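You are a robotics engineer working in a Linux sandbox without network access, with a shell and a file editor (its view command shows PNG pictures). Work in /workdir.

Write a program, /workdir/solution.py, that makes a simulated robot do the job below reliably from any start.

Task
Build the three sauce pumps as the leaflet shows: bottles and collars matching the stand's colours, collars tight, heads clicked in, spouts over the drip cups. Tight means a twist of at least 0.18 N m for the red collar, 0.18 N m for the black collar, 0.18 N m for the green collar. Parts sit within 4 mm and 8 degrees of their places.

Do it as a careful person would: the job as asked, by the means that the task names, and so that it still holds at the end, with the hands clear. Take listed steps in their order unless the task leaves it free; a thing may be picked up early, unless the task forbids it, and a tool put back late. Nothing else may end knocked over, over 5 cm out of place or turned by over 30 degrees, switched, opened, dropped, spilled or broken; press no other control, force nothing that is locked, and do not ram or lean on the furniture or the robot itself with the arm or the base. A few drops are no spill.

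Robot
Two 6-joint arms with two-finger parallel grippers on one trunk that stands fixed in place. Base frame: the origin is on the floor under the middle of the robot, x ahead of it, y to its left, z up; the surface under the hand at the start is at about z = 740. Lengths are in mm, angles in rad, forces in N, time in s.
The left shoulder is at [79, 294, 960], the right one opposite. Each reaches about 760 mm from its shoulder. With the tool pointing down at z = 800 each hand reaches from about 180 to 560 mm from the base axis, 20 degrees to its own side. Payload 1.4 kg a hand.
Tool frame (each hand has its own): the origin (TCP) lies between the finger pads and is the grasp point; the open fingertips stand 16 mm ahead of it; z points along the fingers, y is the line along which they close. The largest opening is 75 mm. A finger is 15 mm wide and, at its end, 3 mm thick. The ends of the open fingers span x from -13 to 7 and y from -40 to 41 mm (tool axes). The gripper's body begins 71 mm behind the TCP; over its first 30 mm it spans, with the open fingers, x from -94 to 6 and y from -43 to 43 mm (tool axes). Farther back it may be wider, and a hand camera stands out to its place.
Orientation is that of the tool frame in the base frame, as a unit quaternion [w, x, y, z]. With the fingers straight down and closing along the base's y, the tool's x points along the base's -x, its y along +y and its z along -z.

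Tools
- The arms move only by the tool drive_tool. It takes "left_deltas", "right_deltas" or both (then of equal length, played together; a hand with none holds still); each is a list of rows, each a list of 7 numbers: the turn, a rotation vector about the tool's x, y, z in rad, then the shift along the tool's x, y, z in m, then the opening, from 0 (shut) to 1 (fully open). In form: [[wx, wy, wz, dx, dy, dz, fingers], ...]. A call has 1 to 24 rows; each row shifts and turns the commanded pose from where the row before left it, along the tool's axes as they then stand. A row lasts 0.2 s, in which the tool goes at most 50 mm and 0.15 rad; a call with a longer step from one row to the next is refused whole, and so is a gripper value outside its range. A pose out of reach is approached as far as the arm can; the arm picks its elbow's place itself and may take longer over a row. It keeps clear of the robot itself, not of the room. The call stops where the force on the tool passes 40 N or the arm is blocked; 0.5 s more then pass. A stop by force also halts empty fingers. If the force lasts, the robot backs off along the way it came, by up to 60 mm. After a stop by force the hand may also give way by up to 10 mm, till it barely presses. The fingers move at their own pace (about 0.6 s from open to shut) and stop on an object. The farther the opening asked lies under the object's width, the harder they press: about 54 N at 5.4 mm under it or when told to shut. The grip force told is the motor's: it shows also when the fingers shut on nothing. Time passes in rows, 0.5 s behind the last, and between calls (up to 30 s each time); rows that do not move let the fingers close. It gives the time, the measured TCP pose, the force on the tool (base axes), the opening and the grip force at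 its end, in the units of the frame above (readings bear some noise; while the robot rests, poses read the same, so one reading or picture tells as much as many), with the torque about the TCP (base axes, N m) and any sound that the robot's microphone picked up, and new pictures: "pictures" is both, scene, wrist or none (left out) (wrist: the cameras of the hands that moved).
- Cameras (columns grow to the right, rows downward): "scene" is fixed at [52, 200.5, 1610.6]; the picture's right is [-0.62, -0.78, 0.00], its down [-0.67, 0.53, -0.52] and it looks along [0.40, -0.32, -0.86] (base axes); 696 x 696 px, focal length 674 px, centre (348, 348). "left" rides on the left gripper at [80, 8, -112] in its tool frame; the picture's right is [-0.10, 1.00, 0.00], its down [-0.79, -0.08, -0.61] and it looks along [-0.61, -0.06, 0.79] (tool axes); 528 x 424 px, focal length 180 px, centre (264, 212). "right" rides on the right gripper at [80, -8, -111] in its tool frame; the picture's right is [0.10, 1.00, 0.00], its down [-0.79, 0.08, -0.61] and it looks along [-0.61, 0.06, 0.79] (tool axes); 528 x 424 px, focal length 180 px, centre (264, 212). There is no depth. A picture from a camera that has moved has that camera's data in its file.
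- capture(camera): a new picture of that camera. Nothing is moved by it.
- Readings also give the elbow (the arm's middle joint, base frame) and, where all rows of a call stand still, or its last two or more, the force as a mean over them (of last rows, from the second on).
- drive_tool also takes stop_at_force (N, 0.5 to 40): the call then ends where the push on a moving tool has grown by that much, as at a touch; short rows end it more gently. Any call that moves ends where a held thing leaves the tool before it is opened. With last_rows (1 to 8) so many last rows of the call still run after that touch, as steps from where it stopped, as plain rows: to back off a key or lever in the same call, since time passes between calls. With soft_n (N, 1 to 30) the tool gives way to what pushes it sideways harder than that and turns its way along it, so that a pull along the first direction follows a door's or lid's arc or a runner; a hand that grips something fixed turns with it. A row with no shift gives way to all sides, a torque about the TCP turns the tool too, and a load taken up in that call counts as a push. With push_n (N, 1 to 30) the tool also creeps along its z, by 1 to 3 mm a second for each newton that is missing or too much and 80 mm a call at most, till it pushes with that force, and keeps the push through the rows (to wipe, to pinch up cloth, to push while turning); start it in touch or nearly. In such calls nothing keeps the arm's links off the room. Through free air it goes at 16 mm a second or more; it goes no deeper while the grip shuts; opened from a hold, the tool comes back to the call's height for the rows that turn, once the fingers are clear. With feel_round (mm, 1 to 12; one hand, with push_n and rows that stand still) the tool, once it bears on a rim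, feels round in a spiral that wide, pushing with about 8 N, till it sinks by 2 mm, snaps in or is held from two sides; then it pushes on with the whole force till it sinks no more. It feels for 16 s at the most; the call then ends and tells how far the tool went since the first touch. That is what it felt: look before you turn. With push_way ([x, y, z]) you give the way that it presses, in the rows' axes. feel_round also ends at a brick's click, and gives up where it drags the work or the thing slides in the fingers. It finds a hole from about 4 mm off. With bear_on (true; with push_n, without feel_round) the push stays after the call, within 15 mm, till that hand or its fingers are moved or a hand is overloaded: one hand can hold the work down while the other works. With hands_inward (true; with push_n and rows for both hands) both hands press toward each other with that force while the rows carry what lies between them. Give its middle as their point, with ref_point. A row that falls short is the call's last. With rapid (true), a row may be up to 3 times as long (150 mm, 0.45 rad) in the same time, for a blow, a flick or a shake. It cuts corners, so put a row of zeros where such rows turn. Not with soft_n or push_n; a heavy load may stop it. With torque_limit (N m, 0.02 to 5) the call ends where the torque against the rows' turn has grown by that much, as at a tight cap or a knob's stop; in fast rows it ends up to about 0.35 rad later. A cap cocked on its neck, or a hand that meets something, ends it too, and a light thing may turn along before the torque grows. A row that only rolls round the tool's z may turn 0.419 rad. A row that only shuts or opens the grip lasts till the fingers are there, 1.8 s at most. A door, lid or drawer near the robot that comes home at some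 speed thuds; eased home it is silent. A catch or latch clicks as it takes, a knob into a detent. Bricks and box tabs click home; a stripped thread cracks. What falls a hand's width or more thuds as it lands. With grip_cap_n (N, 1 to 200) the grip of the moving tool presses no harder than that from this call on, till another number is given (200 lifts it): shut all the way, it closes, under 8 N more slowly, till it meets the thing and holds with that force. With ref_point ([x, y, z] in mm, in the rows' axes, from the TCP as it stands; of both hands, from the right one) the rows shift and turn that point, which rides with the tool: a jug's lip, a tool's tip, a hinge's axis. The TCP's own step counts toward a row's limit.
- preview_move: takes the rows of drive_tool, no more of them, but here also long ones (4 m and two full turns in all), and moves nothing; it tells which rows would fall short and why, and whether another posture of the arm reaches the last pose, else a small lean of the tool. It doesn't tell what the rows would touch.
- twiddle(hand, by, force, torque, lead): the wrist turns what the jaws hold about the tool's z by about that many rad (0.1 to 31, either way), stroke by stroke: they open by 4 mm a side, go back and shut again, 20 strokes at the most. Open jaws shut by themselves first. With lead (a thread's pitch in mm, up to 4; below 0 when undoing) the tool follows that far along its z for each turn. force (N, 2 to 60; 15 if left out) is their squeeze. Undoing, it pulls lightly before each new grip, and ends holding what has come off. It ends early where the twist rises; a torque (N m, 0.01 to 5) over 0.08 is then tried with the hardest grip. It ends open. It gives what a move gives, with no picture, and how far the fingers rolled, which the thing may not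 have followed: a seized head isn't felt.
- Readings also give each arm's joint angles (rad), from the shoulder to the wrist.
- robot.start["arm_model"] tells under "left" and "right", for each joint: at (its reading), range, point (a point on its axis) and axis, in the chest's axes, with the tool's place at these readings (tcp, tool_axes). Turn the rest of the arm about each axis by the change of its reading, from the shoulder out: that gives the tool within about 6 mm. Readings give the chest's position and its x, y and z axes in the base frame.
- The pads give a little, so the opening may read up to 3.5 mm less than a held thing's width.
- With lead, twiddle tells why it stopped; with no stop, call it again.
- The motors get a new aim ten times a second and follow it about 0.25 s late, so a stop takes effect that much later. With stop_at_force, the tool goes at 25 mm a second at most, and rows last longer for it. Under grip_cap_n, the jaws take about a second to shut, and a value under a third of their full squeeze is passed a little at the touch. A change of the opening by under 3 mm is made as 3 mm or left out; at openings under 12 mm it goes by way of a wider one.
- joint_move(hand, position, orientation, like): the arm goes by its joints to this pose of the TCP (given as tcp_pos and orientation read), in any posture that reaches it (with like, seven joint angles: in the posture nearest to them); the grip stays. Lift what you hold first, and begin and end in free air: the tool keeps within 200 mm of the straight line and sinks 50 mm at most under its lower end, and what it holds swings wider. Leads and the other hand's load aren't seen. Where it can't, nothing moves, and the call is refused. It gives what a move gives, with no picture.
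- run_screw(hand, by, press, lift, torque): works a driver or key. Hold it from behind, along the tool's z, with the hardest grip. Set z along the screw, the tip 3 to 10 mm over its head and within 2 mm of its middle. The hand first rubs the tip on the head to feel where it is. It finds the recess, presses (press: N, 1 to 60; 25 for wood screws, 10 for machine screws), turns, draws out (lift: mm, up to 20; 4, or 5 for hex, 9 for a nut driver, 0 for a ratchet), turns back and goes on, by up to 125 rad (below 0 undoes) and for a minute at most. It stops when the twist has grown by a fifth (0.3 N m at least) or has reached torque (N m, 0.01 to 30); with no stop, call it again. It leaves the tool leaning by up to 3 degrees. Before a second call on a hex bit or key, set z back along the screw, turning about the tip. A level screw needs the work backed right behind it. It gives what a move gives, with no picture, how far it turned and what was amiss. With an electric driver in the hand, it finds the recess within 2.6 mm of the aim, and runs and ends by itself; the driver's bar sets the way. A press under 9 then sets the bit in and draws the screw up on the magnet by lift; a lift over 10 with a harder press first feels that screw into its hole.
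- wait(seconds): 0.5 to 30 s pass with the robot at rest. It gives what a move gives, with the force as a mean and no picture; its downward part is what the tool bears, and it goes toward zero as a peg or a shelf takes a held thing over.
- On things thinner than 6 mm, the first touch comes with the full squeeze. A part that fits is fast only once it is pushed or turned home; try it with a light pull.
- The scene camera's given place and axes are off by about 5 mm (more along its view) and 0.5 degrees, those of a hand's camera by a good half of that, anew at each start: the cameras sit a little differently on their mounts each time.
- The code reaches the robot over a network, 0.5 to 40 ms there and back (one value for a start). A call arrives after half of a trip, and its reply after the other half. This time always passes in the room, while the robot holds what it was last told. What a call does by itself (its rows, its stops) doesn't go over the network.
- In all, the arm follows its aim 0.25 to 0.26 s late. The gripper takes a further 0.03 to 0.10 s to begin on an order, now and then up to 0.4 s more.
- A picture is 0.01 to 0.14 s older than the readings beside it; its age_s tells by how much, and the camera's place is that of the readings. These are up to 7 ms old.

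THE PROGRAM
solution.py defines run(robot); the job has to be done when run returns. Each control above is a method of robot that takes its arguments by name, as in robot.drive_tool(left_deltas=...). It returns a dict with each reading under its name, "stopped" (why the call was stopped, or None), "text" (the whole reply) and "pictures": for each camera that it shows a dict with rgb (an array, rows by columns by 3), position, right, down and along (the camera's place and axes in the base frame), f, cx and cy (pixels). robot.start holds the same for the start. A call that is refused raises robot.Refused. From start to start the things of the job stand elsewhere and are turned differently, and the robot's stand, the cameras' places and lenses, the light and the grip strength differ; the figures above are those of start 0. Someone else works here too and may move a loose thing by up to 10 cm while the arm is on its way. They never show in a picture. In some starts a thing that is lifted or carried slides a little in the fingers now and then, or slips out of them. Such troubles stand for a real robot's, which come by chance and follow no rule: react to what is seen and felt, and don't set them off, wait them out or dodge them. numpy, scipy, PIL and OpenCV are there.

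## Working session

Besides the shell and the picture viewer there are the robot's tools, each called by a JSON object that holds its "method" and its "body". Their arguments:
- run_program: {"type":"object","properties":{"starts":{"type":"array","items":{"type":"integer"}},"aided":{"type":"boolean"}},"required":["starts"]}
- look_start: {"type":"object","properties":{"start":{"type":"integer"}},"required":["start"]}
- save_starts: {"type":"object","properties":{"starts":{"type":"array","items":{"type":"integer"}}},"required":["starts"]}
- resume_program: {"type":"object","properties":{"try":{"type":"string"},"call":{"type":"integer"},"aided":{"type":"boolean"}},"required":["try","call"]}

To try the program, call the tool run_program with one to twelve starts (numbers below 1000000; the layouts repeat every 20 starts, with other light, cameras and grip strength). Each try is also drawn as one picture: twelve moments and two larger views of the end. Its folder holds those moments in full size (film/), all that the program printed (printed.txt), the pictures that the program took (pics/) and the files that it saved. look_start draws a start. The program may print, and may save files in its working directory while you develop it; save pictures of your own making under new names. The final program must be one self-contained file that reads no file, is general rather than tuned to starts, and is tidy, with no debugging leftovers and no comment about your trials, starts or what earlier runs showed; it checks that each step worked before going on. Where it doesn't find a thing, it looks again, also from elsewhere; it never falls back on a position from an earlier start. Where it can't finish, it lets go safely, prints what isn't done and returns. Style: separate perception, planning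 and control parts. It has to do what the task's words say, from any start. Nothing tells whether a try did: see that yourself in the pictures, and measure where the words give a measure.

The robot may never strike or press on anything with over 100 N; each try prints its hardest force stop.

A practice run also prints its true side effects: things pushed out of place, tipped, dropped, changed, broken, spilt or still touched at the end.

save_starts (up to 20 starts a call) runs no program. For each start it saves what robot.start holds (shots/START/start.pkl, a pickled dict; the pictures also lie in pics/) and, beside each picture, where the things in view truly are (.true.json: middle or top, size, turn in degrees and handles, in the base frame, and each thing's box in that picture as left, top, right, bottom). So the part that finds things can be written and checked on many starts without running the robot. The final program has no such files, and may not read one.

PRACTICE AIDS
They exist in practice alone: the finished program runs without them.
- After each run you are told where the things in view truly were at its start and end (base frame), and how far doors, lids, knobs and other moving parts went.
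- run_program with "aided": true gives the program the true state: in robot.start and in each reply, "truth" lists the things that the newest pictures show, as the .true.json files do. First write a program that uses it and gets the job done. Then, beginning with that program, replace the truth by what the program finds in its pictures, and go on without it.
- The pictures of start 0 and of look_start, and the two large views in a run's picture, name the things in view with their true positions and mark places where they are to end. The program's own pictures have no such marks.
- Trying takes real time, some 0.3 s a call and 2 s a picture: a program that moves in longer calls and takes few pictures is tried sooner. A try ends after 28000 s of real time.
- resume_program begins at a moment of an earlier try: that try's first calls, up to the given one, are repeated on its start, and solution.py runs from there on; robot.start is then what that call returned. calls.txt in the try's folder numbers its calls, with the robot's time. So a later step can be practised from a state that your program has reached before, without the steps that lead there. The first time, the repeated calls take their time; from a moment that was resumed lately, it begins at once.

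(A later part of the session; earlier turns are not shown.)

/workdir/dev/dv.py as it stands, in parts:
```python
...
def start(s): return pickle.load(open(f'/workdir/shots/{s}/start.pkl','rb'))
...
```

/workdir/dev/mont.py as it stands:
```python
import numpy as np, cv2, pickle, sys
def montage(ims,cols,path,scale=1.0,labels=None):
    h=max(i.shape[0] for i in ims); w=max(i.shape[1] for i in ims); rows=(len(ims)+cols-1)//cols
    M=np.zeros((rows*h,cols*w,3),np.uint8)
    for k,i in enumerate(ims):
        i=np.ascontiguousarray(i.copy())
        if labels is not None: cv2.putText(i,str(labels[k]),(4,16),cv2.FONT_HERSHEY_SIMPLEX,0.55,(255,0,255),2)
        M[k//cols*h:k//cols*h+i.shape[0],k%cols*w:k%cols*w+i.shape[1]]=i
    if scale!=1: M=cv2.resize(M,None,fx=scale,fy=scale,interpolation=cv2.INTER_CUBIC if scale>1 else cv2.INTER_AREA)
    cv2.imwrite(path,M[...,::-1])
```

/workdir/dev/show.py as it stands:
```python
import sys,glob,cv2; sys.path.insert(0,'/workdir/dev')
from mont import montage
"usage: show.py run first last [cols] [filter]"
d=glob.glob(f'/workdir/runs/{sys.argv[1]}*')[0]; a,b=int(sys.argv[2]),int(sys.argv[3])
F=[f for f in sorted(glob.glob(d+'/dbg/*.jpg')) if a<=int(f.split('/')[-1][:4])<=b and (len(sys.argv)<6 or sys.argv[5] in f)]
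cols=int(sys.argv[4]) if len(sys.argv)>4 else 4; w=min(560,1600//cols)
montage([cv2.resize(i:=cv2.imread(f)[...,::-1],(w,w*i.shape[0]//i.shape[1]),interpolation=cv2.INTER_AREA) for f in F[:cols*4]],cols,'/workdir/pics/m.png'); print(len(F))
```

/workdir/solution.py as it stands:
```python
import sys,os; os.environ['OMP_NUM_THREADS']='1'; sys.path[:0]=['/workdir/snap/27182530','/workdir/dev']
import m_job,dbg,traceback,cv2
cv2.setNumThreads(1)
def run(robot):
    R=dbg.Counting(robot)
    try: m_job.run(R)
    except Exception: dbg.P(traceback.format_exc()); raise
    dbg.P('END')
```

{"method": "run_program", "body": {"starts": [1,2,5], "aided": true}}

```text
start 1: the program ran to its end; ended at 193 s after 113 calls; force stops 0; side effects: pu dish0 is still touched; picture: runs/032_start1/film.png
truly, at the start (base frame, mm): red bottle middle [535.0, 75.0, 802.0], turned 86.0 degrees; pump tube middle [370.0, -384.0, 762.0], turned -108.0 degrees; spring middle [342.0, -336.0, 768.0], turned 150.0 degrees; drip cup middle [324.0, 85.0, 758.0], turned 168.0 degrees; black bottle middle [600.0, -8.0, 802.0], turned -99.0 degrees; pump tube middle [573.0, -496.0, 762.0], turned -45.0 degrees; spring middle [343.0, -435.0, 768.0], turned 5.0 degrees; drip cup middle [491.0, -67.0, 760.0], turned -12.0 degrees; green bottle middle [624.0, 89.0, 802.0], turned 156.0 degrees; pump tube middle [642.0, -593.0, 762.0], turned -14.0 degrees; spring middle [521.0, -594.0, 768.0], turned -123.0 degrees; drip cup middle [321.0, -38.0, 757.0], turned -165.0 degrees; red collar middle [339.0, -211.0, 758.0], turned 50.0 degrees; pump head middle [421.0, -440.0, 773.0], turned -90.0 degrees; black collar middle [471.0, 8.0, 758.0], turned 105.0 degrees; pump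 head middle [421.0, -495.0, 773.0], turned -90.0 degrees
truly, at the end (base frame, mm): red bottle middle [535.0, 75.0, 802.0], turned 86.0 degrees; pump tube middle [370.0, -384.0, 762.0], turned -108.0 degrees; spring middle [342.0, -336.0, 768.0], turned 150.0 degrees; drip cup middle [278.0, 20.0, 1077.0], turned 175.0 degrees; black bottle middle [600.0, -8.0, 802.0], turned -99.0 degrees; pump tube middle [573.0, -496.0, 762.0], turned -45.0 degrees; spring middle [343.0, -435.0, 768.0], turned 5.0 degrees; drip cup middle [491.0, -67.0, 760.0], turned -12.0 degrees; green bottle middle [624.0, 89.0, 802.0], turned 156.0 degrees; pump tube middle [642.0, -593.0, 762.0], turned -14.0 degrees; spring middle [521.0, -594.0, 768.0], turned -123.0 degrees; drip cup middle [321.0, -38.0, 757.0], turned -165.0 degrees; red collar middle [339.0, -211.0, 758.0], turned 50.0 degrees; pump head middle [421.0, -440.0, 773.0], turned -90.0 degrees; black collar middle [471.0, 8.0, 758.0], turned 105.0 degrees; pump head middle [421.0, -495.0, 773.0], turned -90.0 degrees
Not done: the drip cup of the red pump.
Not done: the drip cup of the black pump.
Not done: the drip cup of the green pump.
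Not done: the bottle of the red pump.
Not done: the bottle of the black pump.
Not done: the bottle of the green pump.
Not done: the tube of the red pump.
Not done: the tube of the black pump.
Not done: the tube of the green pump.
Not done: the collar of the red pump.
Not done: the collar of the black pump.
Not done: the collar of the green pump.
Not done: the spring of the red pump.
Not done: the spring of the black pump.
Not done: the spring of the green pump.
Not done: the head of the red pump.
Not done: the head of the black pump.
Not done: the head of the green pump.

start 2: the program crashed; ended at 721 s after 563 calls; force stops 0; side effects: none; picture: runs/032_start2/film.png
truly, at the start (base frame, mm): red bottle middle [466.0, 60.0, 802.0], turned 14.0 degrees; pump tube middle [524.0, -357.0, 761.0], turned 112.0 degrees; spring middle [481.0, -297.0, 768.0], turned -173.0 degrees; drip cup middle [275.0, -116.0, 758.0], turned -102.0 degrees; black bottle middle [579.0, -11.0, 802.0], turned 94.0 degrees; pump tube middle [312.0, -391.0, 762.0], turned 28.0 degrees; spring middle [565.0, -246.0, 768.0], turned -33.0 degrees; drip cup middle [295.0, -22.0, 760.0], turned -147.0 degrees; green bottle middle [547.0, 108.0, 802.0], turned 175.0 degrees; pump tube middle [565.0, -450.0, 816.0], turned -90.0 degrees; spring middle [368.0, -535.0, 758.0], turned 135.0 degrees; drip cup middle [263.0, 63.0, 755.0], turned 157.0 degrees; red collar middle [380.0, 40.0, 758.0], turned -90.0 degrees; pump head middle [400.0, -330.0, 760.0], turned -96.0 degrees; black collar middle [317.0, 164.0, 758.0], turned 12.0 degrees; pump head middle [316.0, -237.0, 760.0], turned 91.0 degrees
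truly, at the end (base frame, mm): red bottle middle [503.0, -61.0, 810.0], turned 1.0 degrees; pump tube middle [506.0, -223.0, 828.0], turned 91.0 degrees; spring middle [493.0, -299.0, 768.0], turned -172.0 degrees; drip cup middle [438.0, -143.0, 768.0], turned 59.0 degrees; black bottle middle [503.0, -143.0, 810.0], turned 91.0 degrees; pump tube middle [502.0, -60.0, 828.0], turned 165.0 degrees; spring middle [576.0, -246.0, 768.0], turned -32.0 degrees; drip cup middle [436.0, -63.0, 768.0], turned -167.0 degrees; green bottle middle [506.0, -222.0, 810.0], turned 91.0 degrees; pump tube middle [504.0, -143.0, 828.0], turned -83.0 degrees; spring middle [368.0, -535.0, 758.0], turned 135.0 degrees; drip cup middle [439.0, -223.0, 768.0], turned -75.0 degrees; red collar middle [385.0, 36.0, 758.0], turned -89.0 degrees; pump head middle [413.0, -333.0, 760.0], turned -95.0 degrees; black collar middle [503.0, -143.0, 864.0], turned 105.0 degrees; pump head middle [327.0, -243.0, 760.0], turned 92.0 degrees
Traceback (most recent call last):
  File "solution.py", line 6, in run
    try: m_job.run(R)
         ~~~~~~~~~^^^
  File "/workdir/snap/27182530/m_job.py", line 137, in run
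    Job(robot).run()
    ~~~~~~~~~~~~~~^^
  File "/workdir/snap/27182530/m_job.py", line 121, in run
    self.complete()
    ~~~~~~~~~~~~~^^
  File "/workdir/snap/27182530/m_job.py", line 125, in complete
    self.build()
    ~~~~~~~~~~^^
  File "/workdir/snap/27182530/m_job.py", line 90, in build
    self.do(*task)
    ~~~~~~~^^^^^^^
  File "/workdir/snap/27182530/m_job.py", line 70, in do
    self.hands.tighten(part)
    ~~~~~~~~~~~~~~~~~~^^^^^^
  File "/workdir/snap/27182530/l_skills.py", line 229, in tighten
    self._grip_axis(collar, height, width, stroke, SCREW_GRIPS[turns > 2.4])
                                                   ~~~~~~~~~~~^^^^^^^^^^^^^
TypeError: tuple indices must be integers or slices, not numpy.bool

start 5: the program crashed; ended at 806 s after 528 calls; force stops 0; side effects: none; picture: runs/032_start5/film.png
truly, at the start (base frame, mm): red bottle middle [443.0, 9.0, 802.0], turned -75.0 degrees; pump tube middle [574.0, -320.0, 762.0], turned 28.0 degrees; spring middle [363.0, -357.0, 768.0], turned -47.0 degrees; drip cup middle [255.0, -173.0, 750.0], turned -115.0 degrees; black bottle middle [576.0, -58.0, 802.0], turned 159.0 degrees; pump tube middle [476.0, -464.0, 761.0], turned -29.0 degrees; spring middle [578.0, -270.0, 768.0], turned 110.0 degrees; drip cup middle [308.0, 79.0, 760.0], turned 65.0 degrees; green bottle middle [569.0, 91.0, 802.0], turned 21.0 degrees; pump tube middle [478.0, -540.0, 762.0], turned 99.0 degrees; spring middle [427.0, -584.0, 768.0], turned 82.0 degrees; drip cup middle [303.0, 2.0, 760.0], turned -2.0 degrees; red collar middle [424.0, -64.0, 758.0], turned -17.0 degrees; pump head middle [366.0, -422.0, 760.0], turned 32.0 degrees; black collar middle [331.0, -152.0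, 758.0], turned 35.0 degrees; pump head middle [297.0, -514.0, 755.0], turned -133.0 degrees
truly, at the end (base frame, mm): red bottle middle [495.0, -160.0, 810.0], turned -90.0 degrees; pump tube middle [575.0, -320.0, 762.0], turned 28.0 degrees; spring middle [363.0, -357.0, 768.0], turned -47.0 degrees; drip cup middle [429.0, -240.0, 768.0], turned 45.0 degrees; black bottle middle [496.0, -240.0, 810.0], turned 89.0 degrees; pump tube middle [495.0, -161.0, 828.0], turned 27.0 degrees; spring middle [578.0, -270.0, 768.0], turned 110.0 degrees; drip cup middle [432.0, -320.0, 771.0], turned 91.0 degrees; green bottle middle [496.0, -319.0, 810.0], turned -90.0 degrees; pump tube middle [496.0, -318.0, 828.0], turned 65.0 degrees; spring middle [428.0, -584.0, 768.0], turned 82.0 degrees; drip cup middle [429.0, -160.0, 768.0], turned 175.0 degrees; red collar middle [424.0, -64.0, 758.0], turned -17.0 degrees; pump head middle [366.0, -423.0, 760.0], turned 32.0 degrees; black collar middle [331.0, -152.0, 758.0], turned 35.0 degrees; pump head middle [297.0, -514.0, 755.0], turned -133.0 degrees
Traceback (most recent call last):
  File "solution.py", line 6, in run
    try: m_job.run(R)
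         ~~~~~~~~~^^^
  File "/workdir/snap/27182530/m_job.py", line 137, in run
    Job(robot).run()
    ~~~~~~~~~~~~~~^^
  File "/workdir/snap/27182530/m_job.py", line 121, in run
    self.complete()
    ~~~~~~~~~~~~~^^
  File "/workdir/snap/27182530/m_job.py", line 125, in complete
    self.build()
    ~~~~~~~~~~^^
  File "/workdir/snap/27182530/m_job.py", line 90, in build
    self.do(*task)
    ~~~~~~~^^^^^^^
  File "/workdir/snap/27182530/m_job.py", line 70, in do
    self.hands.tighten(part)
    ~~~~~~~~~~~~~~~~~~^^^^^^
  File "/workdir/snap/27182530/l_skills.py", line 229, in tighten
    self._grip_axis(collar, height, width, stroke, SCREW_GRIPS[turns > 2.4])
                                                   ~~~~~~~~~~~^^^^^^^^^^^^^
TypeError: tuple indices must be integers or slices, not numpy.bool
```

```bash
cd /workdir
cut -c1-200 runs/032_start1/out.txt | grep -v "  look" | head -90; tail -20 runs/032_start1/replies.txt | cut -c1-300
```

```text
[  51    80s cpu  13]   found green bottle [133.83 328.01  52.1 ] up 1.0 [14.93  4.81] | true-est [ 0.17  0.99 -0.1 ] tilt 0 (est 0) yaw 156.0 age 0
[  51    80s cpu  15]   found red bottle [ 45.17 314.35  52.08] up 1.0 [21.21  6.68] | true-est [-0.17  0.65 -0.08] tilt 0 (est 0) yaw 86.0 age 0
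[  51    80s cpu  16]   found black bottle [110.13 231.66  52.07] up 1.0 [19.02  6.39] | true-est [-0.13  0.34 -0.07] tilt 0 (est 0) yaw -99.0 age 0
[  51    80s cpu  20]   found drip cup [  0.74 172.72  10.19] up 1.0 [21.69  6.87] | true-est [ 0.26  0.28 -0.19] tilt 0 (est 0) yaw -12.0 age 0
[  51    80s cpu  20]   found drip cup [-164.79  324.11    9.12] up 0.83 [22.59  7.53] | true-est [-1.21  0.89 -1.12] tilt 33 (est 34) yaw 168.0 age 0
[  51    80s cpu  20]   found drip cup [-168.32  201.13    6.55] up 0.9 [20.16  6.96] | true-est [-0.68  0.87  0.45] tilt 25 (est 26) yaw -165.0 age 0
[  51    80s cpu  22]   found red collar [-150.54   28.89    7.64] up 1.0 [23.56  8.02] | true-est [-0.46  0.11  0.36] tilt 0 (est 0) yaw 50.0 age 0
[  51    80s cpu  24]   found black collar [-19.1  247.67   7.92] up 1.0 [20.96  6.52] | true-est [0.1  0.33 0.08] tilt 0 (est 0) yaw 105.0 age 0
[  51    80s cpu  26]   found green collar [-87.05 334.51   8.77] up 1.0 [21.96  8.36] 
[  51    80s cpu  32]   found tube [-120.27 -143.92   12.04] up 0.13 [22.94  7.82] | true-est [ 0.27 -0.08 -0.04] tilt 82 (est 82) yaw -108.0 age 0
[  51    80s cpu  32]   found tube [  82.4  -256.48   12.42] up 0.13 [23.9   8.35] | true-est [ 0.6   0.48 -0.42] tilt 82 (est 83) yaw -45.0 age 0
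[  51    80s cpu  32]   found head [-128.9  -326.38   10.12] up -0.0 [21.76  7.34] | true-est [59.9  71.38 12.88] tilt 2 (est 90) yaw -90.0 age 0
[  51    80s cpu  32]   found head [ -68.47 -254.76   23.26] up 1.0 [23.    8.33] | true-est [-0.53 -0.24 -0.26] tilt 2 (est 1) yaw -90.0 age 0
[  51    80s cpu  32]   found head [ -68.51 -200.05   23.29] up 1.0 [23.46  8.54] | true-est [-0.49  0.05 -0.29] tilt 2 (est 0) yaw -90.0 age 0
[  51    80s cpu  32]   found tube [ 152.57 -353.23   12.2 ] up -0.17 [14.94  6.02] | true-est [-0.57  0.23 -0.2 ] tilt 99 (est 100) yaw -14.0 age 0
[  51    80s cpu  36]   found spring [-146.43 -194.99   18.22] up -1.0 [23.79  7.13] | true-est [-0.57 -0.01 -0.22] tilt 0 (est 180) yaw 5.0 age 0
[  51    80s cpu  36]   found spring [-147.53  -96.29   18.51] up -1.0 [23.74  7.18] | true-est [-0.47  0.29 -0.51] tilt 0 (est 180) yaw 150.0 age 0
[  51    80s cpu  36]   found spring [  31.18 -353.58   18.1 ] up -1.0 [19.77  5.36] | true-est [-0.18 -0.42 -0.1 ] tilt 0 (est 180) yaw -123.0 age 0
[  51    80s cpu  36] SURVEY leaflet [210.88  65.94  -9.58] missing
[  51    80s cpu  36] TASK drip cup green place
[  51    80s cpu  36] PLAN take drip cup [-164.79  324.11    9.12] 0.26 r(-170,324,20 w45 tilt24) r(-13,-80,29 w45 tilt10)
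[  56   118s cpu  36]   flip 0.73 0.44
[  56   118s cpu  36]   refit drip cup [-1.67 -1.03 -1.13  0.4   0.   -0.95] 78 0.73
[  56   118s cpu  36]   truth | true-est [-1.61  0.89 -0.17] tilt 33 (est 35) yaw 168.0 age 0
[  59   120s cpu  36]   refit drip cup [ 0.46 -0.25  0.33  0.3   0.    1.69] 45 0.62
[  59   120s cpu  36]   at grip [ 0.44 -0.16  0.45 -0.85  1.8   0.21] [-1.9 -4.7  2.3]
[  62   124s cpu  36]   shut 41.9 44.6 13.2
[  63   124s cpu  36]   in hand drip cup [-0.24 -0.08  0.04 -2.53 -0.2  -1.8 ]
[  63   124s cpu  36]   in hand drip cup [ 0.    0.    0.   -0.05  0.    0.07]
[  65   125s cpu  36]   slip? 44 0.55 42 0.65 3.55
[  65   125s cpu  36]   in hand drip cup [-0.47 -0.4   0.08  1.59 -0.04 -3.17]
[  65   125s cpu  37] PLAN leave drip cup [-166.09  323.94   54.36] 1000.0
[  65   125s cpu  37] SETBACK no way for the drip cup None
[  67   128s cpu  37] TASK drip cup green place
[  67   128s cpu  38] PLAN leave drip cup [-167.13  324.63  125.49] 1000.0
[  67   128s cpu  38] SETBACK no way for the drip cup None
[  69   132s cpu  38] TASK drip cup black place
[  69   132s cpu  39] PLAN leave drip cup [-167.39  323.95  195.61] 1000.0
[  69   132s cpu  39] SETBACK no way for the drip cup None
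[  71   136s cpu  39] TASK drip cup black place
[  71   136s cpu  39] PLAN leave drip cup [-166.7   325.39  267.09] 1000.0
[  71   136s cpu  39] SETBACK no way for the drip cup None
[  73   139s cpu  39] TASK drip cup red place
[  73   139s cpu  41] PLAN leave drip cup [-195.37  279.62  312.6 ] 1000.0
[  73   139s cpu  41] SETBACK no way for the drip cup None
[  75   142s cpu  41] TASK drip cup red place
[  75   142s cpu  41] PLAN leave drip cup [-210.37  256.76  332.94] 1000.0
[  75   142s cpu  41] SETBACK no way for the drip cup None
[  77   144s cpu  41] TASK drip cup green place
[  77   144s cpu  43] PLAN leave drip cup [-210.38  256.75  332.84] 1000.0
[  77   144s cpu  43] SETBACK no way for the drip cup None
[  79   147s cpu  43] TASK drip cup green place
[  79   147s cpu  43] PLAN leave drip cup [-210.48  256.75  332.84] 1000.0
[  79   147s cpu  43] SETBACK no way for the drip cup None
[  81   150s cpu  43] TASK drip cup black place
[  81   150s cpu  44] PLAN leave drip cup [-210.48  256.64  332.85] 1000.0
[  81   150s cpu  44] SETBACK no way for the drip cup None
[  83   152s cpu  44] TASK drip cup black place
[  83   152s cpu  45] PLAN leave drip cup [-210.48  256.65  332.94] 1000.0
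[  83   152s cpu  45] SETBACK no way for the drip cup None
[  85   155s cpu  45] TASK drip cup red place
[  85   155s cpu  46] PLAN leave drip cup [-210.57  256.65  332.94] 1000.0
[  85   155s cpu  46] SETBACK no way for the drip cup None
[  87   158s cpu  46] TASK drip cup red place
[  87   158s cpu  47] PLAN leave drip cup [-210.57  256.65  332.94] 1000.0
[  87   158s cpu  47] SETBACK no way for the drip cup None
[  89   160s cpu  47] TASK drip cup green place
[  89   160s cpu  48] PLAN leave drip cup [-210.57  256.55  332.94] 1000.0
[  89   160s cpu  48] SETBACK no way for the drip cup None
[  91   163s cpu  48] TASK drip cup green place
[  91   163s cpu  49] PLAN leave drip cup [-210.57  256.55  333.04] 1000.0
[  91   163s cpu  49] SETBACK no way for the drip cup None
[  93   165s cpu  49] TASK drip cup black place
[  93   165s cpu  50] PLAN leave drip cup [-210.57  256.55  333.04] 1000.0
[  93   165s cpu  50] SETBACK no way for the drip cup None
[  95   168s cpu  50] TASK drip cup black place
[  95   168s cpu  51] PLAN leave drip cup [-210.57  256.55  333.04] 1000.0
[  95   168s cpu  51] SETBACK no way for the drip cup None
[  97   170s cpu  51] TASK drip cup red place
[  97   170s cpu  52] PLAN leave drip cup [-210.57  256.55  333.04] 1000.0
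[  97   170s cpu  52] SETBACK no way for the drip cup None
[  99   173s cpu  52] TASK drip cup red place
[  99   173s cpu  53] PLAN leave drip cup [-210.57  256.56  333.14] 1000.0
[  99   173s cpu  53] SETBACK no way for the drip cup None
[ 101   175s cpu  53] TASK drip cup green place
[ 101   175s cpu  54] PLAN leave drip cup [-210.57  256.46  333.14] 1000.0
[ 101   175s cpu  54] SETBACK no way for the drip cup None
[ 103   178s cpu  54] TASK drip cup black place
[ 103   178s cpu  55] PLAN leave drip cup [-210.57  256.46  333.14] 1000.0
[ 103   178s cpu  55] SETBACK no way for the drip cup None
94 drive_tool {} | right joints allow a turn about the tool's z of: [0.698, -0.349]
95 drive_tool {} | right joints allow a turn about the tool's z of: [0.698, -0.349]
96 drive_tool {} | right joints allow a turn about the tool's z of: [0.698, -0.349]
97 drive_tool {} | right joints allow a turn about the tool's z of: [0.698, -0.349]
98 drive_tool {} | right joints allow a turn about the tool's z of: [0.698, -0.349]
99 drive_tool {} | right joints allow a turn about the tool's z of: [0.698, -0.349]
100 drive_tool {} | right joints allow a turn about the tool's z of: [0.698, -0.349]
101 drive_tool {} | right joints allow a turn about the tool's z of: [0.698, -0.349]
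102 drive_tool {} | right joints allow a turn about the tool's z of: [0.698, -0.349]
103 drive_tool {} | right joints allow a turn about the tool's z of: [0.698, -0.349]
104 drive_tool {} | right joints allow a turn about the tool's z of: [0.698, -0.349]
105 drive_tool {} | right joints allow a turn about the tool's z of: [0.698, -0.349]
106 drive_tool {} | right joints allow a turn about the tool's z of: [0.698, -0.349]
107 drive_tool {} | right joints allow a turn about the tool's z of: [0.698, -0.349]
108 drive_tool {} | right joints allow a turn about the tool's z of: [0.698, -0.349]
109 drive_tool {} | right joints allow a turn about the tool's z of: [0.698, -0.349]
110 drive_tool {} | right joints allow a turn about the tool's z of: [0.698, -0.349]
111 drive_tool {} | right joints allow a turn about the tool's z of: [0.698, -0.349]
112 drive_tool {} | right joints allow a turn about the tool's z of: [0.698, -0.349]
113 drive_tool {} | right joints allow a turn about the tool's z of: [0.698, -0.349]
```

```bash
cd /workdir; grep -E "TASK|SETBACK|PLAN|SURVEY|SEARCH|BOARD|NOT LOC|STROKE|ENTERED|DOWN" runs/032_start2/out.txt | cut -c1-190 | head -120
```

```text
[  50    86s cpu  37] SURVEY leaflet [218.39 -49.87  -9.48] missing
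[  50    86s cpu  37] TASK drip cup green place
[  50    86s cpu  38] PLAN take drip cup [-176.41  203.03    5.51] 0.18 r(-179,202,17 w45 tilt11) r(-13,-80,29 w45 tilt10)
[  59   126s cpu  38] SETBACK the way to the drip cup is blocked [-175.87  202.5     6.32]
[  76   160s cpu  40] SEARCHED [-175.87  202.5     6.32] missing
[  76   160s cpu  40] TASK drip cup green place
[  76   160s cpu  40] PLAN take drip cup [-176.37  203.14    5.1 ] 0.24 r(-180,203,21 w45 tilt3) r(-12,-79,33 w45 tilt20)
[  89   174s cpu  41] PLAN leave drip cup [-176.49  202.64   46.81] 0.11 r(-11,-79,33 w43 tilt20)
[ 101   186s cpu  42]   ENTERED 4.95 of 3.0 | true-est [ 0.67  0.5  13.45] tilt 1 (est 1) yaw -76.0 age 2
[ 101   186s cpu  42]   DOWN 4.95 of 3.0
[ 107   190s cpu  42] TASK drip cup black place
[ 107   190s cpu  42] PLAN take drip cup [-164.96   24.21    8.12] 0.26 r(-171,24,18 w45 tilt14) r(-11,0,30 w45 tilt30)
[ 121   205s cpu  43] PLAN leave drip cup [-164.6   27.4   49.5] 0.14 r(-13,3,31 w43 tilt27)
[ 130   217s cpu  43]   ENTERED 4.26 of 3.0 | true-est [ 0.79  2.77 10.76] tilt 5 (est 1) yaw 58.0 age 2
[ 130   217s cpu  43]   DOWN 4.26 of 3.0
[ 136   221s cpu  44] TASK drip cup red place
[ 136   221s cpu  44] PLAN take drip cup [-144.76  118.02    9.79] 0.06 r(-144,118,22 w45 tilt10) r(-11,80,30 w45 tilt10)
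[ 149   231s cpu  44] PLAN leave drip cup [-144.72  115.87   55.01] 1.1 r(-11,79,25 w44 tilt6)
[ 151   233s cpu  45] PLAN leave drip cup [-11.74  84.33  36.25] 0.06 r(-9,78,31 w44 tilt12)
[ 163   241s cpu  45]   ENTERED 4.99 of 3.0 | true-est [ 1.86  0.66 16.49] tilt 3 (est 0) yaw -167.0 age 2
[ 163   241s cpu  45]   DOWN 4.99 of 3.0
[ 169   245s cpu  45] TASK bottle green place
[ 169   245s cpu  46] PLAN take green bottle [106.66 247.62  52.23] 3.0 r(102,244,101 w32 tilt50) r(51,-76,108 w32 tilt50)
[ 182   259s cpu  46] PLAN leave green bottle [107.55 247.48  91.99] 0.93 r(55,-79,109 w32 tilt46)
[ 188   268s cpu  47]   ENTERED 13.94 of 36.3 | true-est [-3.57  2.77 20.12] tilt 2 (est 1) yaw 92.0 age 2
[ 190   272s cpu  47]   DOWN 35.4 of 36.3
[ 196   276s cpu  47] TASK bottle black place
[ 196   276s cpu  47] PLAN take black bottle [139.1  128.9   51.77] 1.63 r(136,129,69 w55 tilt40) r(53,0,77 w55 tilt40)
[ 209   288s cpu  48] PLAN leave black bottle [143.01 128.68  95.82] 0.81 r(53,-0,76 w55 tilt40)
[ 214   294s cpu  48]   ENTERED 15.16 of 36.3 | true-est [-6.37  0.11 23.34] tilt 0 (est 1) yaw 89.0 age 1
[ 216   297s cpu  48]   DOWN 36.37 of 36.3
[ 222   302s cpu  49] TASK bottle red place
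[ 222   302s cpu  49] PLAN take red bottle [ 26.24 199.69  52.25] 1.13 r(24,199,70 w55 tilt30) r(53,80,78 w55 tilt30)
[ 235   313s cpu  50] PLAN leave red bottle [ 27.76 200.39  91.92] 0.56 r(52,80,78 w55 tilt30)
[ 240   319s cpu  50]   ENTERED 12.29 of 36.3 | true-est [-2.05 -0.39 19.47] tilt 0 (est 0) yaw 0.0 age 1
[ 242   322s cpu  50]   DOWN 37.51 of 36.3
[ 248   326s cpu  50] TASK tube red place
[ 248   326s cpu  51] PLAN take tube [-128.   -252.04   11.54] 1.71 r(-108,-294,25 w21 tilt13) r(49,82,126 w21 tilt70)
[ 261   341s cpu  52] PLAN leave tube [-128.77 -250.47   56.8 ] 1.59 r(53,76,126 w20 tilt70)
[ 267   351s cpu  52]   ENTERED 18.03 of 93.0 | true-est [-0.12  2.16 22.81] tilt 1 (est 0) yaw 165.0 age 1
[ 270   357s cpu  52]   DOWN 92.89 of 93.0
[ 276   361s cpu  53] TASK tube black place
[ 276   361s cpu  54] PLAN take tube [ 125.77 -310.1    66.69] 1.67 r(121,-309,124 w21 tilt30) r(51,1,135 w21 tilt30)
[ 288   375s cpu  55] PLAN leave tube [ 125.86 -310.35  171.18] 0.55 r(52,1,136 w20 tilt30)
[ 295   382s cpu  55]   ENTERED 11.25 of 93.0 | true-est [ 0.1   1.28 18.03] tilt 0 (est 0) yaw -85.0 age 1
[ 300   393s cpu  55]   DOWN 94.56 of 93.0
[ 306   398s cpu  55] TASK tube green place
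[ 306   398s cpu  60] PLAN take tube [  84.56 -216.92   11.77] 9.31 r(67,-223,21 w8 tilt28) r(-124,40,21 w8 tilt27) r(-141,110,24 w21 tilt34) r(51,-75,133 w21 tilt50)
[ 313   409s cpu  61] SETBACK the way to the tube is blocked [  84.25 -216.95   11.84]
[ 316   412s cpu  61] BOARD MOVED [-0.   -0.    0.62  3.97 -1.45  0.  ] 0.24 0.61
[ 329   434s cpu  64] SEARCHED [  84.25 -216.95   11.84] missing
[ 329   434s cpu  64] TASK tube green place
[ 329   434s cpu  71] PLAN take tube [  84.14 -216.79   11.91] 11.03 r(66,-226,20 w8 tilt38) r(-120,60,19 w8 tilt37) r(-132,130,21 w21 tilt23) r(53,-77,130 w21 tilt60)
[ 342   454s cpu  75] PLAN leave tube [  68.11 -221.42   47.92] 7.02 r(-122,74,18 w8 tilt43) r(-132,130,21 w21 tilt23) r(53,-77,130 w21 tilt60)
[ 342   454s cpu  75] SETBACK no free way None
[ 344   459s cpu  76] TASK tube green place
[ 344   459s cpu  95] PLAN leave tube [  49.72 -230.92   77.36] 1.43 r(8,248,18 w8 tilt43)
[ 344   459s cpu  95] SETBACK no free way None
[ 346   481s cpu  95] TASK tube green place
[ 346   481s cpu  99] PLAN leave tube [   9.76 -226.43  134.57] 6.89 r(-114,58,18 w8 tilt43) r(-129,116,24 w21 tilt34) r(51,-75,133 w21 tilt50)
[ 356   497s cpu  99] BOARD MOVED [-0.   -0.    0.67  4.57 -1.3   0.  ] 0.17 0.58
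[ 357   497s cpu 100] PLAN take tube [-117.13   82.57   11.28] 1.61 r(-128,134,25 w21 tilt25) r(50,-75,132 w21 tilt60)
[ 369   509s cpu 101] PLAN leave tube [-115.49   83.36   57.25] 1.3 r(52,-74,131 w21 tilt60)
[ 375   518s cpu 101]   ENTERED 15.6 of 93.0 | true-est [10.49 -0.97 19.38] tilt 0 (est 0) yaw 68.0 age 1
[ 379   526s cpu 101]   DOWN 93.6 of 93.0
[ 385   530s cpu 102] TASK collar green place
[ 385   530s cpu 102] PLAN take green collar [-14.16 312.89   8.36] 2.73 r(-21,310,20 w41 tilt40) r(48,-74,126 w41 tilt40)
[ 398   544s cpu 103] PLAN leave green collar [ -6.84 312.9   50.2 ] 0.88 r(44,-70,126 w42 tilt39)
[ 409   555s cpu 103]   ENTERED 2.07 of 16.9 | true-est [ -67.83  390.04 -121.84] tilt 0 (est 1) yaw -72.0 age 24
[ 420   562s cpu 104]   ENTERED 1.67 of 16.9 | true-est [ -67.7   389.76 -122.23] tilt 0 (est 1) yaw -72.0 age 35
[ 431   567s cpu 104]   ENTERED 0.57 of 16.9 | true-est [ -70.4   387.76 -123.33] tilt 0 (est 1) yaw -72.0 age 46
[ 442   573s cpu 104]   ENTERED 0.49 of 16.9 | true-est [ -71.88  390.34 -123.41] tilt 0 (est 1) yaw -72.0 age 57
[ 453   579s cpu 105]   ENTERED 0.45 of 16.9 
[ 464   585s cpu 105]   ENTERED 0.57 of 16.9 
[ 475   591s cpu 105]   ENTERED 0.56 of 16.9 
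[ 487   599s cpu 106]   ENTERED 0.73 of 16.9 
[ 490   601s cpu 106] SETBACK the green collar does not go in None
[ 492   604s cpu 106] TASK collar green place
[ 492   604s cpu 106] PLAN leave green collar [ 54.99 -79.29 221.64] 0.83 r(48,-73,170 w42 tilt37)
[ 501   609s cpu 106] SETBACK out of reach None
[ 503   612s cpu 107] TASK collar black place
[ 503   612s cpu 171] PLAN leave green collar [ 54.69 -78.48 266.41] 1.18 r(-132,66,19 w42 tilt37)
[ 514   652s cpu 172] PLAN take black collar [-122.61  303.88    8.08] 1.31 r(-127,305,19 w41 tilt30) r(54,-6,126 w41 tilt30)
[ 529   670s cpu 173] PLAN leave black collar [-120.8   303.98   53.8 ] 0.22 r(54,-6,123 w42 tilt24)
[ 542   688s cpu 174]   ENTERED 9.9 of 16.9 | true-est [ 8.02 -7.65 13.  ] tilt 7 (est 2) yaw 107.0 age 1
[ 543   689s cpu 174]   DOWN 10.27 of 16.9
[ 553   703s cpu 175] TASK collar black fasten
[ 553   703s cpu 175] STROKE right [-720. -150.   10.]
```

```bash
cd /workdir; ls -l --time-style=full-iso runs/032_start2/cp | awk '{print $5,$7,$9}' | sort -k2 | sed -n '2p;$p'; ls -l --time-style=full-iso runs/032_start2/out.txt runs/032_start5/out.txt runs/032_start2/solution.py| awk '{print $7}'; awk '{c=substr($0,2,4)+0; if (c>=51 && c<=108) print}' runs/032_start2/out.txt | cut -c1-230
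```

```text
916438 18:27:33.319238044 50.pkl
940636 18:38:35.011262228 553.pkl
18:38:43.567262541
18:25:57.086561493
18:36:40.239258034
[  56   124s cpu  38]   look r 311 0.69 [-0.05  0.    0.05  0.19  0.06 -0.84]
[  56   124s cpu  38]   flip 0.71 0.42
[  56   124s cpu  38]   refit drip cup [-1.8  -1.98 -0.61 -0.06 -0.32  0.21] 80 0.71
[  56   124s cpu  38]   truth | true-est [-0.53  0.29 -0.72] tilt 18 (est 20) yaw 157.0 age 0
[  59   126s cpu  38]   look r 309 0.69 [ 0.02  0.   -0.    0.02  0.06  0.  ]
[  59   126s cpu  38]   refit drip cup [ 1.18  1.17  0.42  0.6  -0.21  0.6 ] 46 0.78
[  59   126s cpu  38]   at grip [ -1.4   -0.69   4.81 -14.11  14.92 -45.24] [-1.  -2.6  0.2]
[  59   126s cpu  38] SETBACK the way to the drip cup is blocked [-175.87  202.5     6.32]
[  65   135s cpu  39]   look r 286 0.56 [-0.21 -0.02  0.19  0.85 -0.12 -0.67]
[  67   139s cpu  39]   look r 680 0.72 [-0.11 -0.12  0.12 -0.93  0.82  0.49]
[  69   143s cpu  39]   look r 364 0.65 [-0.19 -0.21 -0.15  0.75 -0.03 -1.06]
[  72   150s cpu  39]   look r 374 0.72 [ 0.1  -0.05 -0.14  0.06 -0.86 -0.12]
[  74   155s cpu  39]   look r 506 0.65 [-0.06 -0.04  0.2  -1.21  0.49 -0.03]
[  76   160s cpu  40]   refit drip cup [-0.05  0.1  -0.    0.01  0.05  0.21] 221 0.7
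[  76   160s cpu  40]   refit drip cup [ 0.77  1.89  0.24 -0.49  0.64 -1.23] 202 0.69
[  76   160s cpu  40]   refit red collar [-0.   -0.   -0.    0.06  0.12  0.06] 272 0.86
[  76   160s cpu  40]   refit black collar [ 0.11 -0.03  0.    0.75  0.07 -0.11] 253 0.61
[  76   160s cpu  40] SEARCHED [-175.87  202.5     6.32] missing
[  76   160s cpu  40] TASK drip cup green place
[  76   160s cpu  40] PLAN take drip cup [-176.37  203.14    5.1 ] 0.24 r(-180,203,21 w45 tilt3) r(-12,-79,33 w45 tilt20)
[  80   166s cpu  40]   look r 503 0.63 [ 0.04 -0.21 -0.01 -0.05 -0.03  0.17]
[  80   166s cpu  40]   flip 0.82 0.71
[  80   166s cpu  40]   refit drip cup [ 0.26 -0.06  0.08 -0.2   0.09 -0.12] 68 0.82
[  80   166s cpu  40]   truth | true-est [-0.44 -0.23  0.02] tilt 18 (est 17) yaw 157.0 age 0
[  83   169s cpu  41]   look r 295 0.5 [-0.04  0.01 -0.02  0.25 -0.18 -0.31]
[  83   169s cpu  41]   refit drip cup [-0.41  0.29 -0.13  0.49 -0.19 -0.67] 36 0.92
[  83   169s cpu  41]   at grip [-0.36  0.13 -0.45 -0.09  0.39 -1.96] [0.  0.5 1.6]
[  86   172s cpu  41]   shut 41.8 44.6 14.0
[  87   172s cpu  41]   look r 320 0.52 [ 0.01 -0.01 -0.02  0.13  0.02 -0.38]
[  87   172s cpu  41]   in hand drip cup [-0.05 -0.17 -0.02 -0.05  0.1  -0.04]
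[  87   172s cpu  41]   in hand drip cup [ 0.    0.    0.    0.58 -0.05 -0.89]
[  89   174s cpu  41]   look r 213 0.58 [-0.09  0.09  0.15 -1.12  0.95 -0.15]
[  89   174s cpu  41]   slip? 32 0.72 32 0.83 1.59
[  89   174s cpu  41]   in hand drip cup [-0.02  0.14 -0.01 -0.81  0.1   1.36]
[  89   174s cpu  41] PLAN leave drip cup [-176.49  202.64   46.81] 0.11 r(-11,-79,33 w43 tilt20)
[  91   179s cpu  41]   look r 177 0.63 [ 0.05  0.23  0.15 -0.51  1.1  -0.32]
[  91   179s cpu  41]   slip? 31 0.78 30 0.82 0.61
[  93   180s cpu  41]   look r 471 0.61 [ 0.16 -0.12 -0.03  0.3  -0.04  0.4 ]
[  93   180s cpu  41]   miss [ 0.01  1.25 -0.7 ] [-0.17  0.02]
[  95   181s cpu  41]   look r 467 0.59 [-0.03 -0.06 -0.08  0.27 -0.27 -0.19]
[  95   181s cpu  41]   miss [-1.06  0.73  0.2 ] [-0.17  0.01]
[  97   182s cpu  41]   look r 465 0.6 [-0.05  0.1  -0.06  0.01 -1.05 -0.33]
[  97   182s cpu  41]   miss [-0.96  0.78  0.23] [-0.17  0.02]
[  99   183s cpu  41]   look r 479 0.63 [ 0.08 -0.02 -0.14  0.05 -0.24  0.44]
[  99   183s cpu  41]   miss [-0.76  0.81 -0.94] [0.4  0.25]
[ 100   185s cpu  41]   sink 8 9.12 [-1.64 -0.63  3.86]
[ 101   186s cpu  42]   sink 4 1.78 [-0.61  1.51  5.26]
[ 101   186s cpu  42]   ENTERED 4.95 of 3.0 | true-est [ 0.67  0.5  13.45] tilt 1 (est 1) yaw -76.0 age 2
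[ 101   186s cpu  42]   DOWN 4.95 of 3.0
[ 107   190s cpu  42]   look r 207 0.63 [-0.1   0.03  0.06  0.39 -0.29 -0.44]
[ 107   190s cpu  42]   seated drip cup [ 0.25  0.07 -0.  ] 79 0.75
[ 107   190s cpu  42]   sits? drip cup [ 0.25  0.07 -0.  ] 120.2 79 0.75 free 0.76 [-0.52 -1.49 -0.    0.47 -0.17 -0.02] | true-est [-0.25 -0.07  0.5 ] tilt 0 (est 0) yaw -76.0 age 0
[ 107   190s cpu  42] TASK drip cup black place
[ 107   190s cpu  42] PLAN take drip cup [-164.96   24.21    8.12] 0.26 r(-171,24,18 w45 tilt14) r(-11,0,30 w45 tilt30)
```

```bash
cd /workdir; awk '{c=substr($0,2,4)+0; if (c>=386 && c<=432) print}' runs/032_start2/out.txt | cut -c1-200; sed -i "s#d=glob.glob(f'/workdir/runs/{sys.argv\[1\]}\*')\[0\]#d=glob.glob(f'/workdir/runs/{sys.argv[1]}')[0] if '_' in sys.argv[1] else glob.glob(f'/workdir/runs/{sys.argv[1]}*')[0]#" dev/show.py; python dev/show.py 032_start2 386 432 4
```

```text
[ 389   537s cpu 102]   look r 202 0.58 [-0.1   0.16  0.19 -0.8   0.52  0.37]
[ 389   537s cpu 102]   flip 0.8 0.77
[ 389   537s cpu 102]   refit green collar [-0.01 -0.13  0.   -0.19 -0.64  0.01] 70 0.8
[ 389   537s cpu 102]   truth | true-est [ 1.35 -1.25 -0.37] tilt 0 (est 0) yaw -73.0 age 57
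[ 392   539s cpu 102]   look r 133 0.63 [-0.05 -0.09  0.13 -0.39 -0.09 -0.02]
[ 392   539s cpu 102]   refit green collar [ 0.51 -1.36  0.    0.32 -0.09 -0.04] 42 0.62
[ 392   539s cpu 102]   at grip [ 0.45 -1.49 -0.32  0.12 -0.36  0.54] [-5.2 -5.   2.1]
[ 395   542s cpu 103]   shut 40.9 41.0 42.2
[ 396   542s cpu 103]   look r 130 0.64 [ 0.01  0.04 -0.29  1.37 -1.45 -0.11]
[ 396   542s cpu 103]   in hand green collar [ 0.06 -0.27 -0.05  0.09 -0.1   0.06]
[ 396   542s cpu 103]   in hand green collar [ 0.    0.    0.   -3.66  0.3   5.63]
[ 398   544s cpu 103]   look r 125 0.75 [ 0.05  0.1   0.07  0.28 -0.07 -0.19]
[ 398   544s cpu 103]   slip? 38 0.35 37 0.38 0.52
[ 398   544s cpu 103] PLAN leave green collar [ -6.84 312.9   50.2 ] 0.88 r(44,-70,126 w42 tilt39)
[ 400   548s cpu 103]   look r 677 0.64 [ 0.05  0.01 -0.02 -0.06 -0.09  0.24]
[ 400   548s cpu 103]   slip? 41 0.35 41 0.36 0.48
[ 402   549s cpu 103]   look r 495 0.64 [ 0.02 -0.22  0.12 -0.2   1.73  0.15]
[ 402   549s cpu 103]   track tube [-0.39  0.05 -0.01] 95 0.59
[ 402   549s cpu 103]   seated green bottle [-0.04 -0.01 -0.  ] 34 0.55
[ 402   549s cpu 103]   seated tube [-0.    0.07 -0.  ] 66 0.61
[ 405   551s cpu 103]   track tube [ 0.31  2.73 -0.  ] 48 0.59
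[ 405   551s cpu 103]   miss [ 0.16  0.66 -2.11] [-0.01  0.16]
[ 407   552s cpu 103]   track tube [-0.01 -0.16  0.  ] 51 0.57
[ 407   552s cpu 103]   miss [-0.27  0.22  0.46] [-0.13  0.13]
[ 408   554s cpu 103]   sink 8 6.52 [0.65 0.68 3.93]
[ 409   555s cpu 103]   sink 4 0.39 [1.45 1.3  5.59]
[ 409   555s cpu 103]   ENTERED 2.07 of 16.9 | true-est [ -67.83  390.04 -121.84] tilt 0 (est 1) yaw -72.0 age 24
[ 410   555s cpu 103]   slip? 52 0.3 46 0.47 1.62
[ 410   555s cpu 103]   in hand green collar [-0.02 -4.19  0.01  0.57 -0.42  0.39]
[ 413   557s cpu 103]   track tube [ 0.43 -0.06  0.  ] 62 0.4
[ 413   557s cpu 103]   miss [ 1.83 -0.72  0.08] [ 0.18 -0.87]
[ 415   558s cpu 104]   track tube [ 0.17  0.8  -0.  ] 62 0.45
[ 415   558s cpu 104]   miss [-0.46  0.66  1.07] [0.13 0.2 ]
[ 417   559s cpu 104]   track tube [ 0.51 -0.16 -0.  ] 63 0.43
[ 417   559s cpu 104]   miss [ 0.42 -0.35  0.25] [0.07 0.2 ]
[ 419   560s cpu 104]   track tube [-0.23  0.22 -0.  ] 62 0.45
[ 419   560s cpu 104]   miss [ 0.29 -0.13  0.47] [0.13 0.21]
[ 420   562s cpu 104]   sink 7 4.41 [1.19 0.62 3.4 ]
[ 420   562s cpu 104]   ENTERED 1.67 of 16.9 | true-est [ -67.7   389.76 -122.23] tilt 0 (est 1) yaw -72.0 age 35
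[ 421   562s cpu 104]   slip? 50 0.4 48 0.45 0.59
[ 421   562s cpu 104]   in hand green collar [ 0.    0.    0.    1.59 -0.12 -2.4 ]
[ 424   563s cpu 104]   track tube [ 0.2   0.27 -0.  ] 59 0.38
[ 424   563s cpu 104]   miss [ 0.68 -0.77 -0.38] [ 0.03 -0.48]
[ 426   564s cpu 104]   track tube [ 0.55 -0.55  0.  ] 61 0.42
[ 426   564s cpu 104]   miss [-0.16 -1.16 -0.18] [ 0.06 -0.26]
[ 428   565s cpu 104]   track tube [ 0.28 -1.72  0.01] 57 0.48
[ 428   565s cpu 104]   miss [ 0.85 -1.69  0.23] [ 0.2  -0.18]
[ 430   565s cpu 104]   track tube [-0.08 -0.21 -0.  ] 62 0.48
[ 430   565s cpu 104]   miss [ 0.29 -1.47  0.02] [ 0.16 -0.17]
[ 431   567s cpu 104]   sink 7 3.74 [1.68 0.91 3.66]
[ 431   567s cpu 104]   ENTERED 0.57 of 16.9 | true-est [ -70.4   387.76 -123.33] tilt 0 (est 1) yaw -72.0 age 46
[ 432   567s cpu 104]   slip? 48 0.44 50 0.53 1.82
[ 432   567s cpu 104]   in hand green collar [ 0.12  2.06 -0.09  0.43  0.63 -1.27]
11
```

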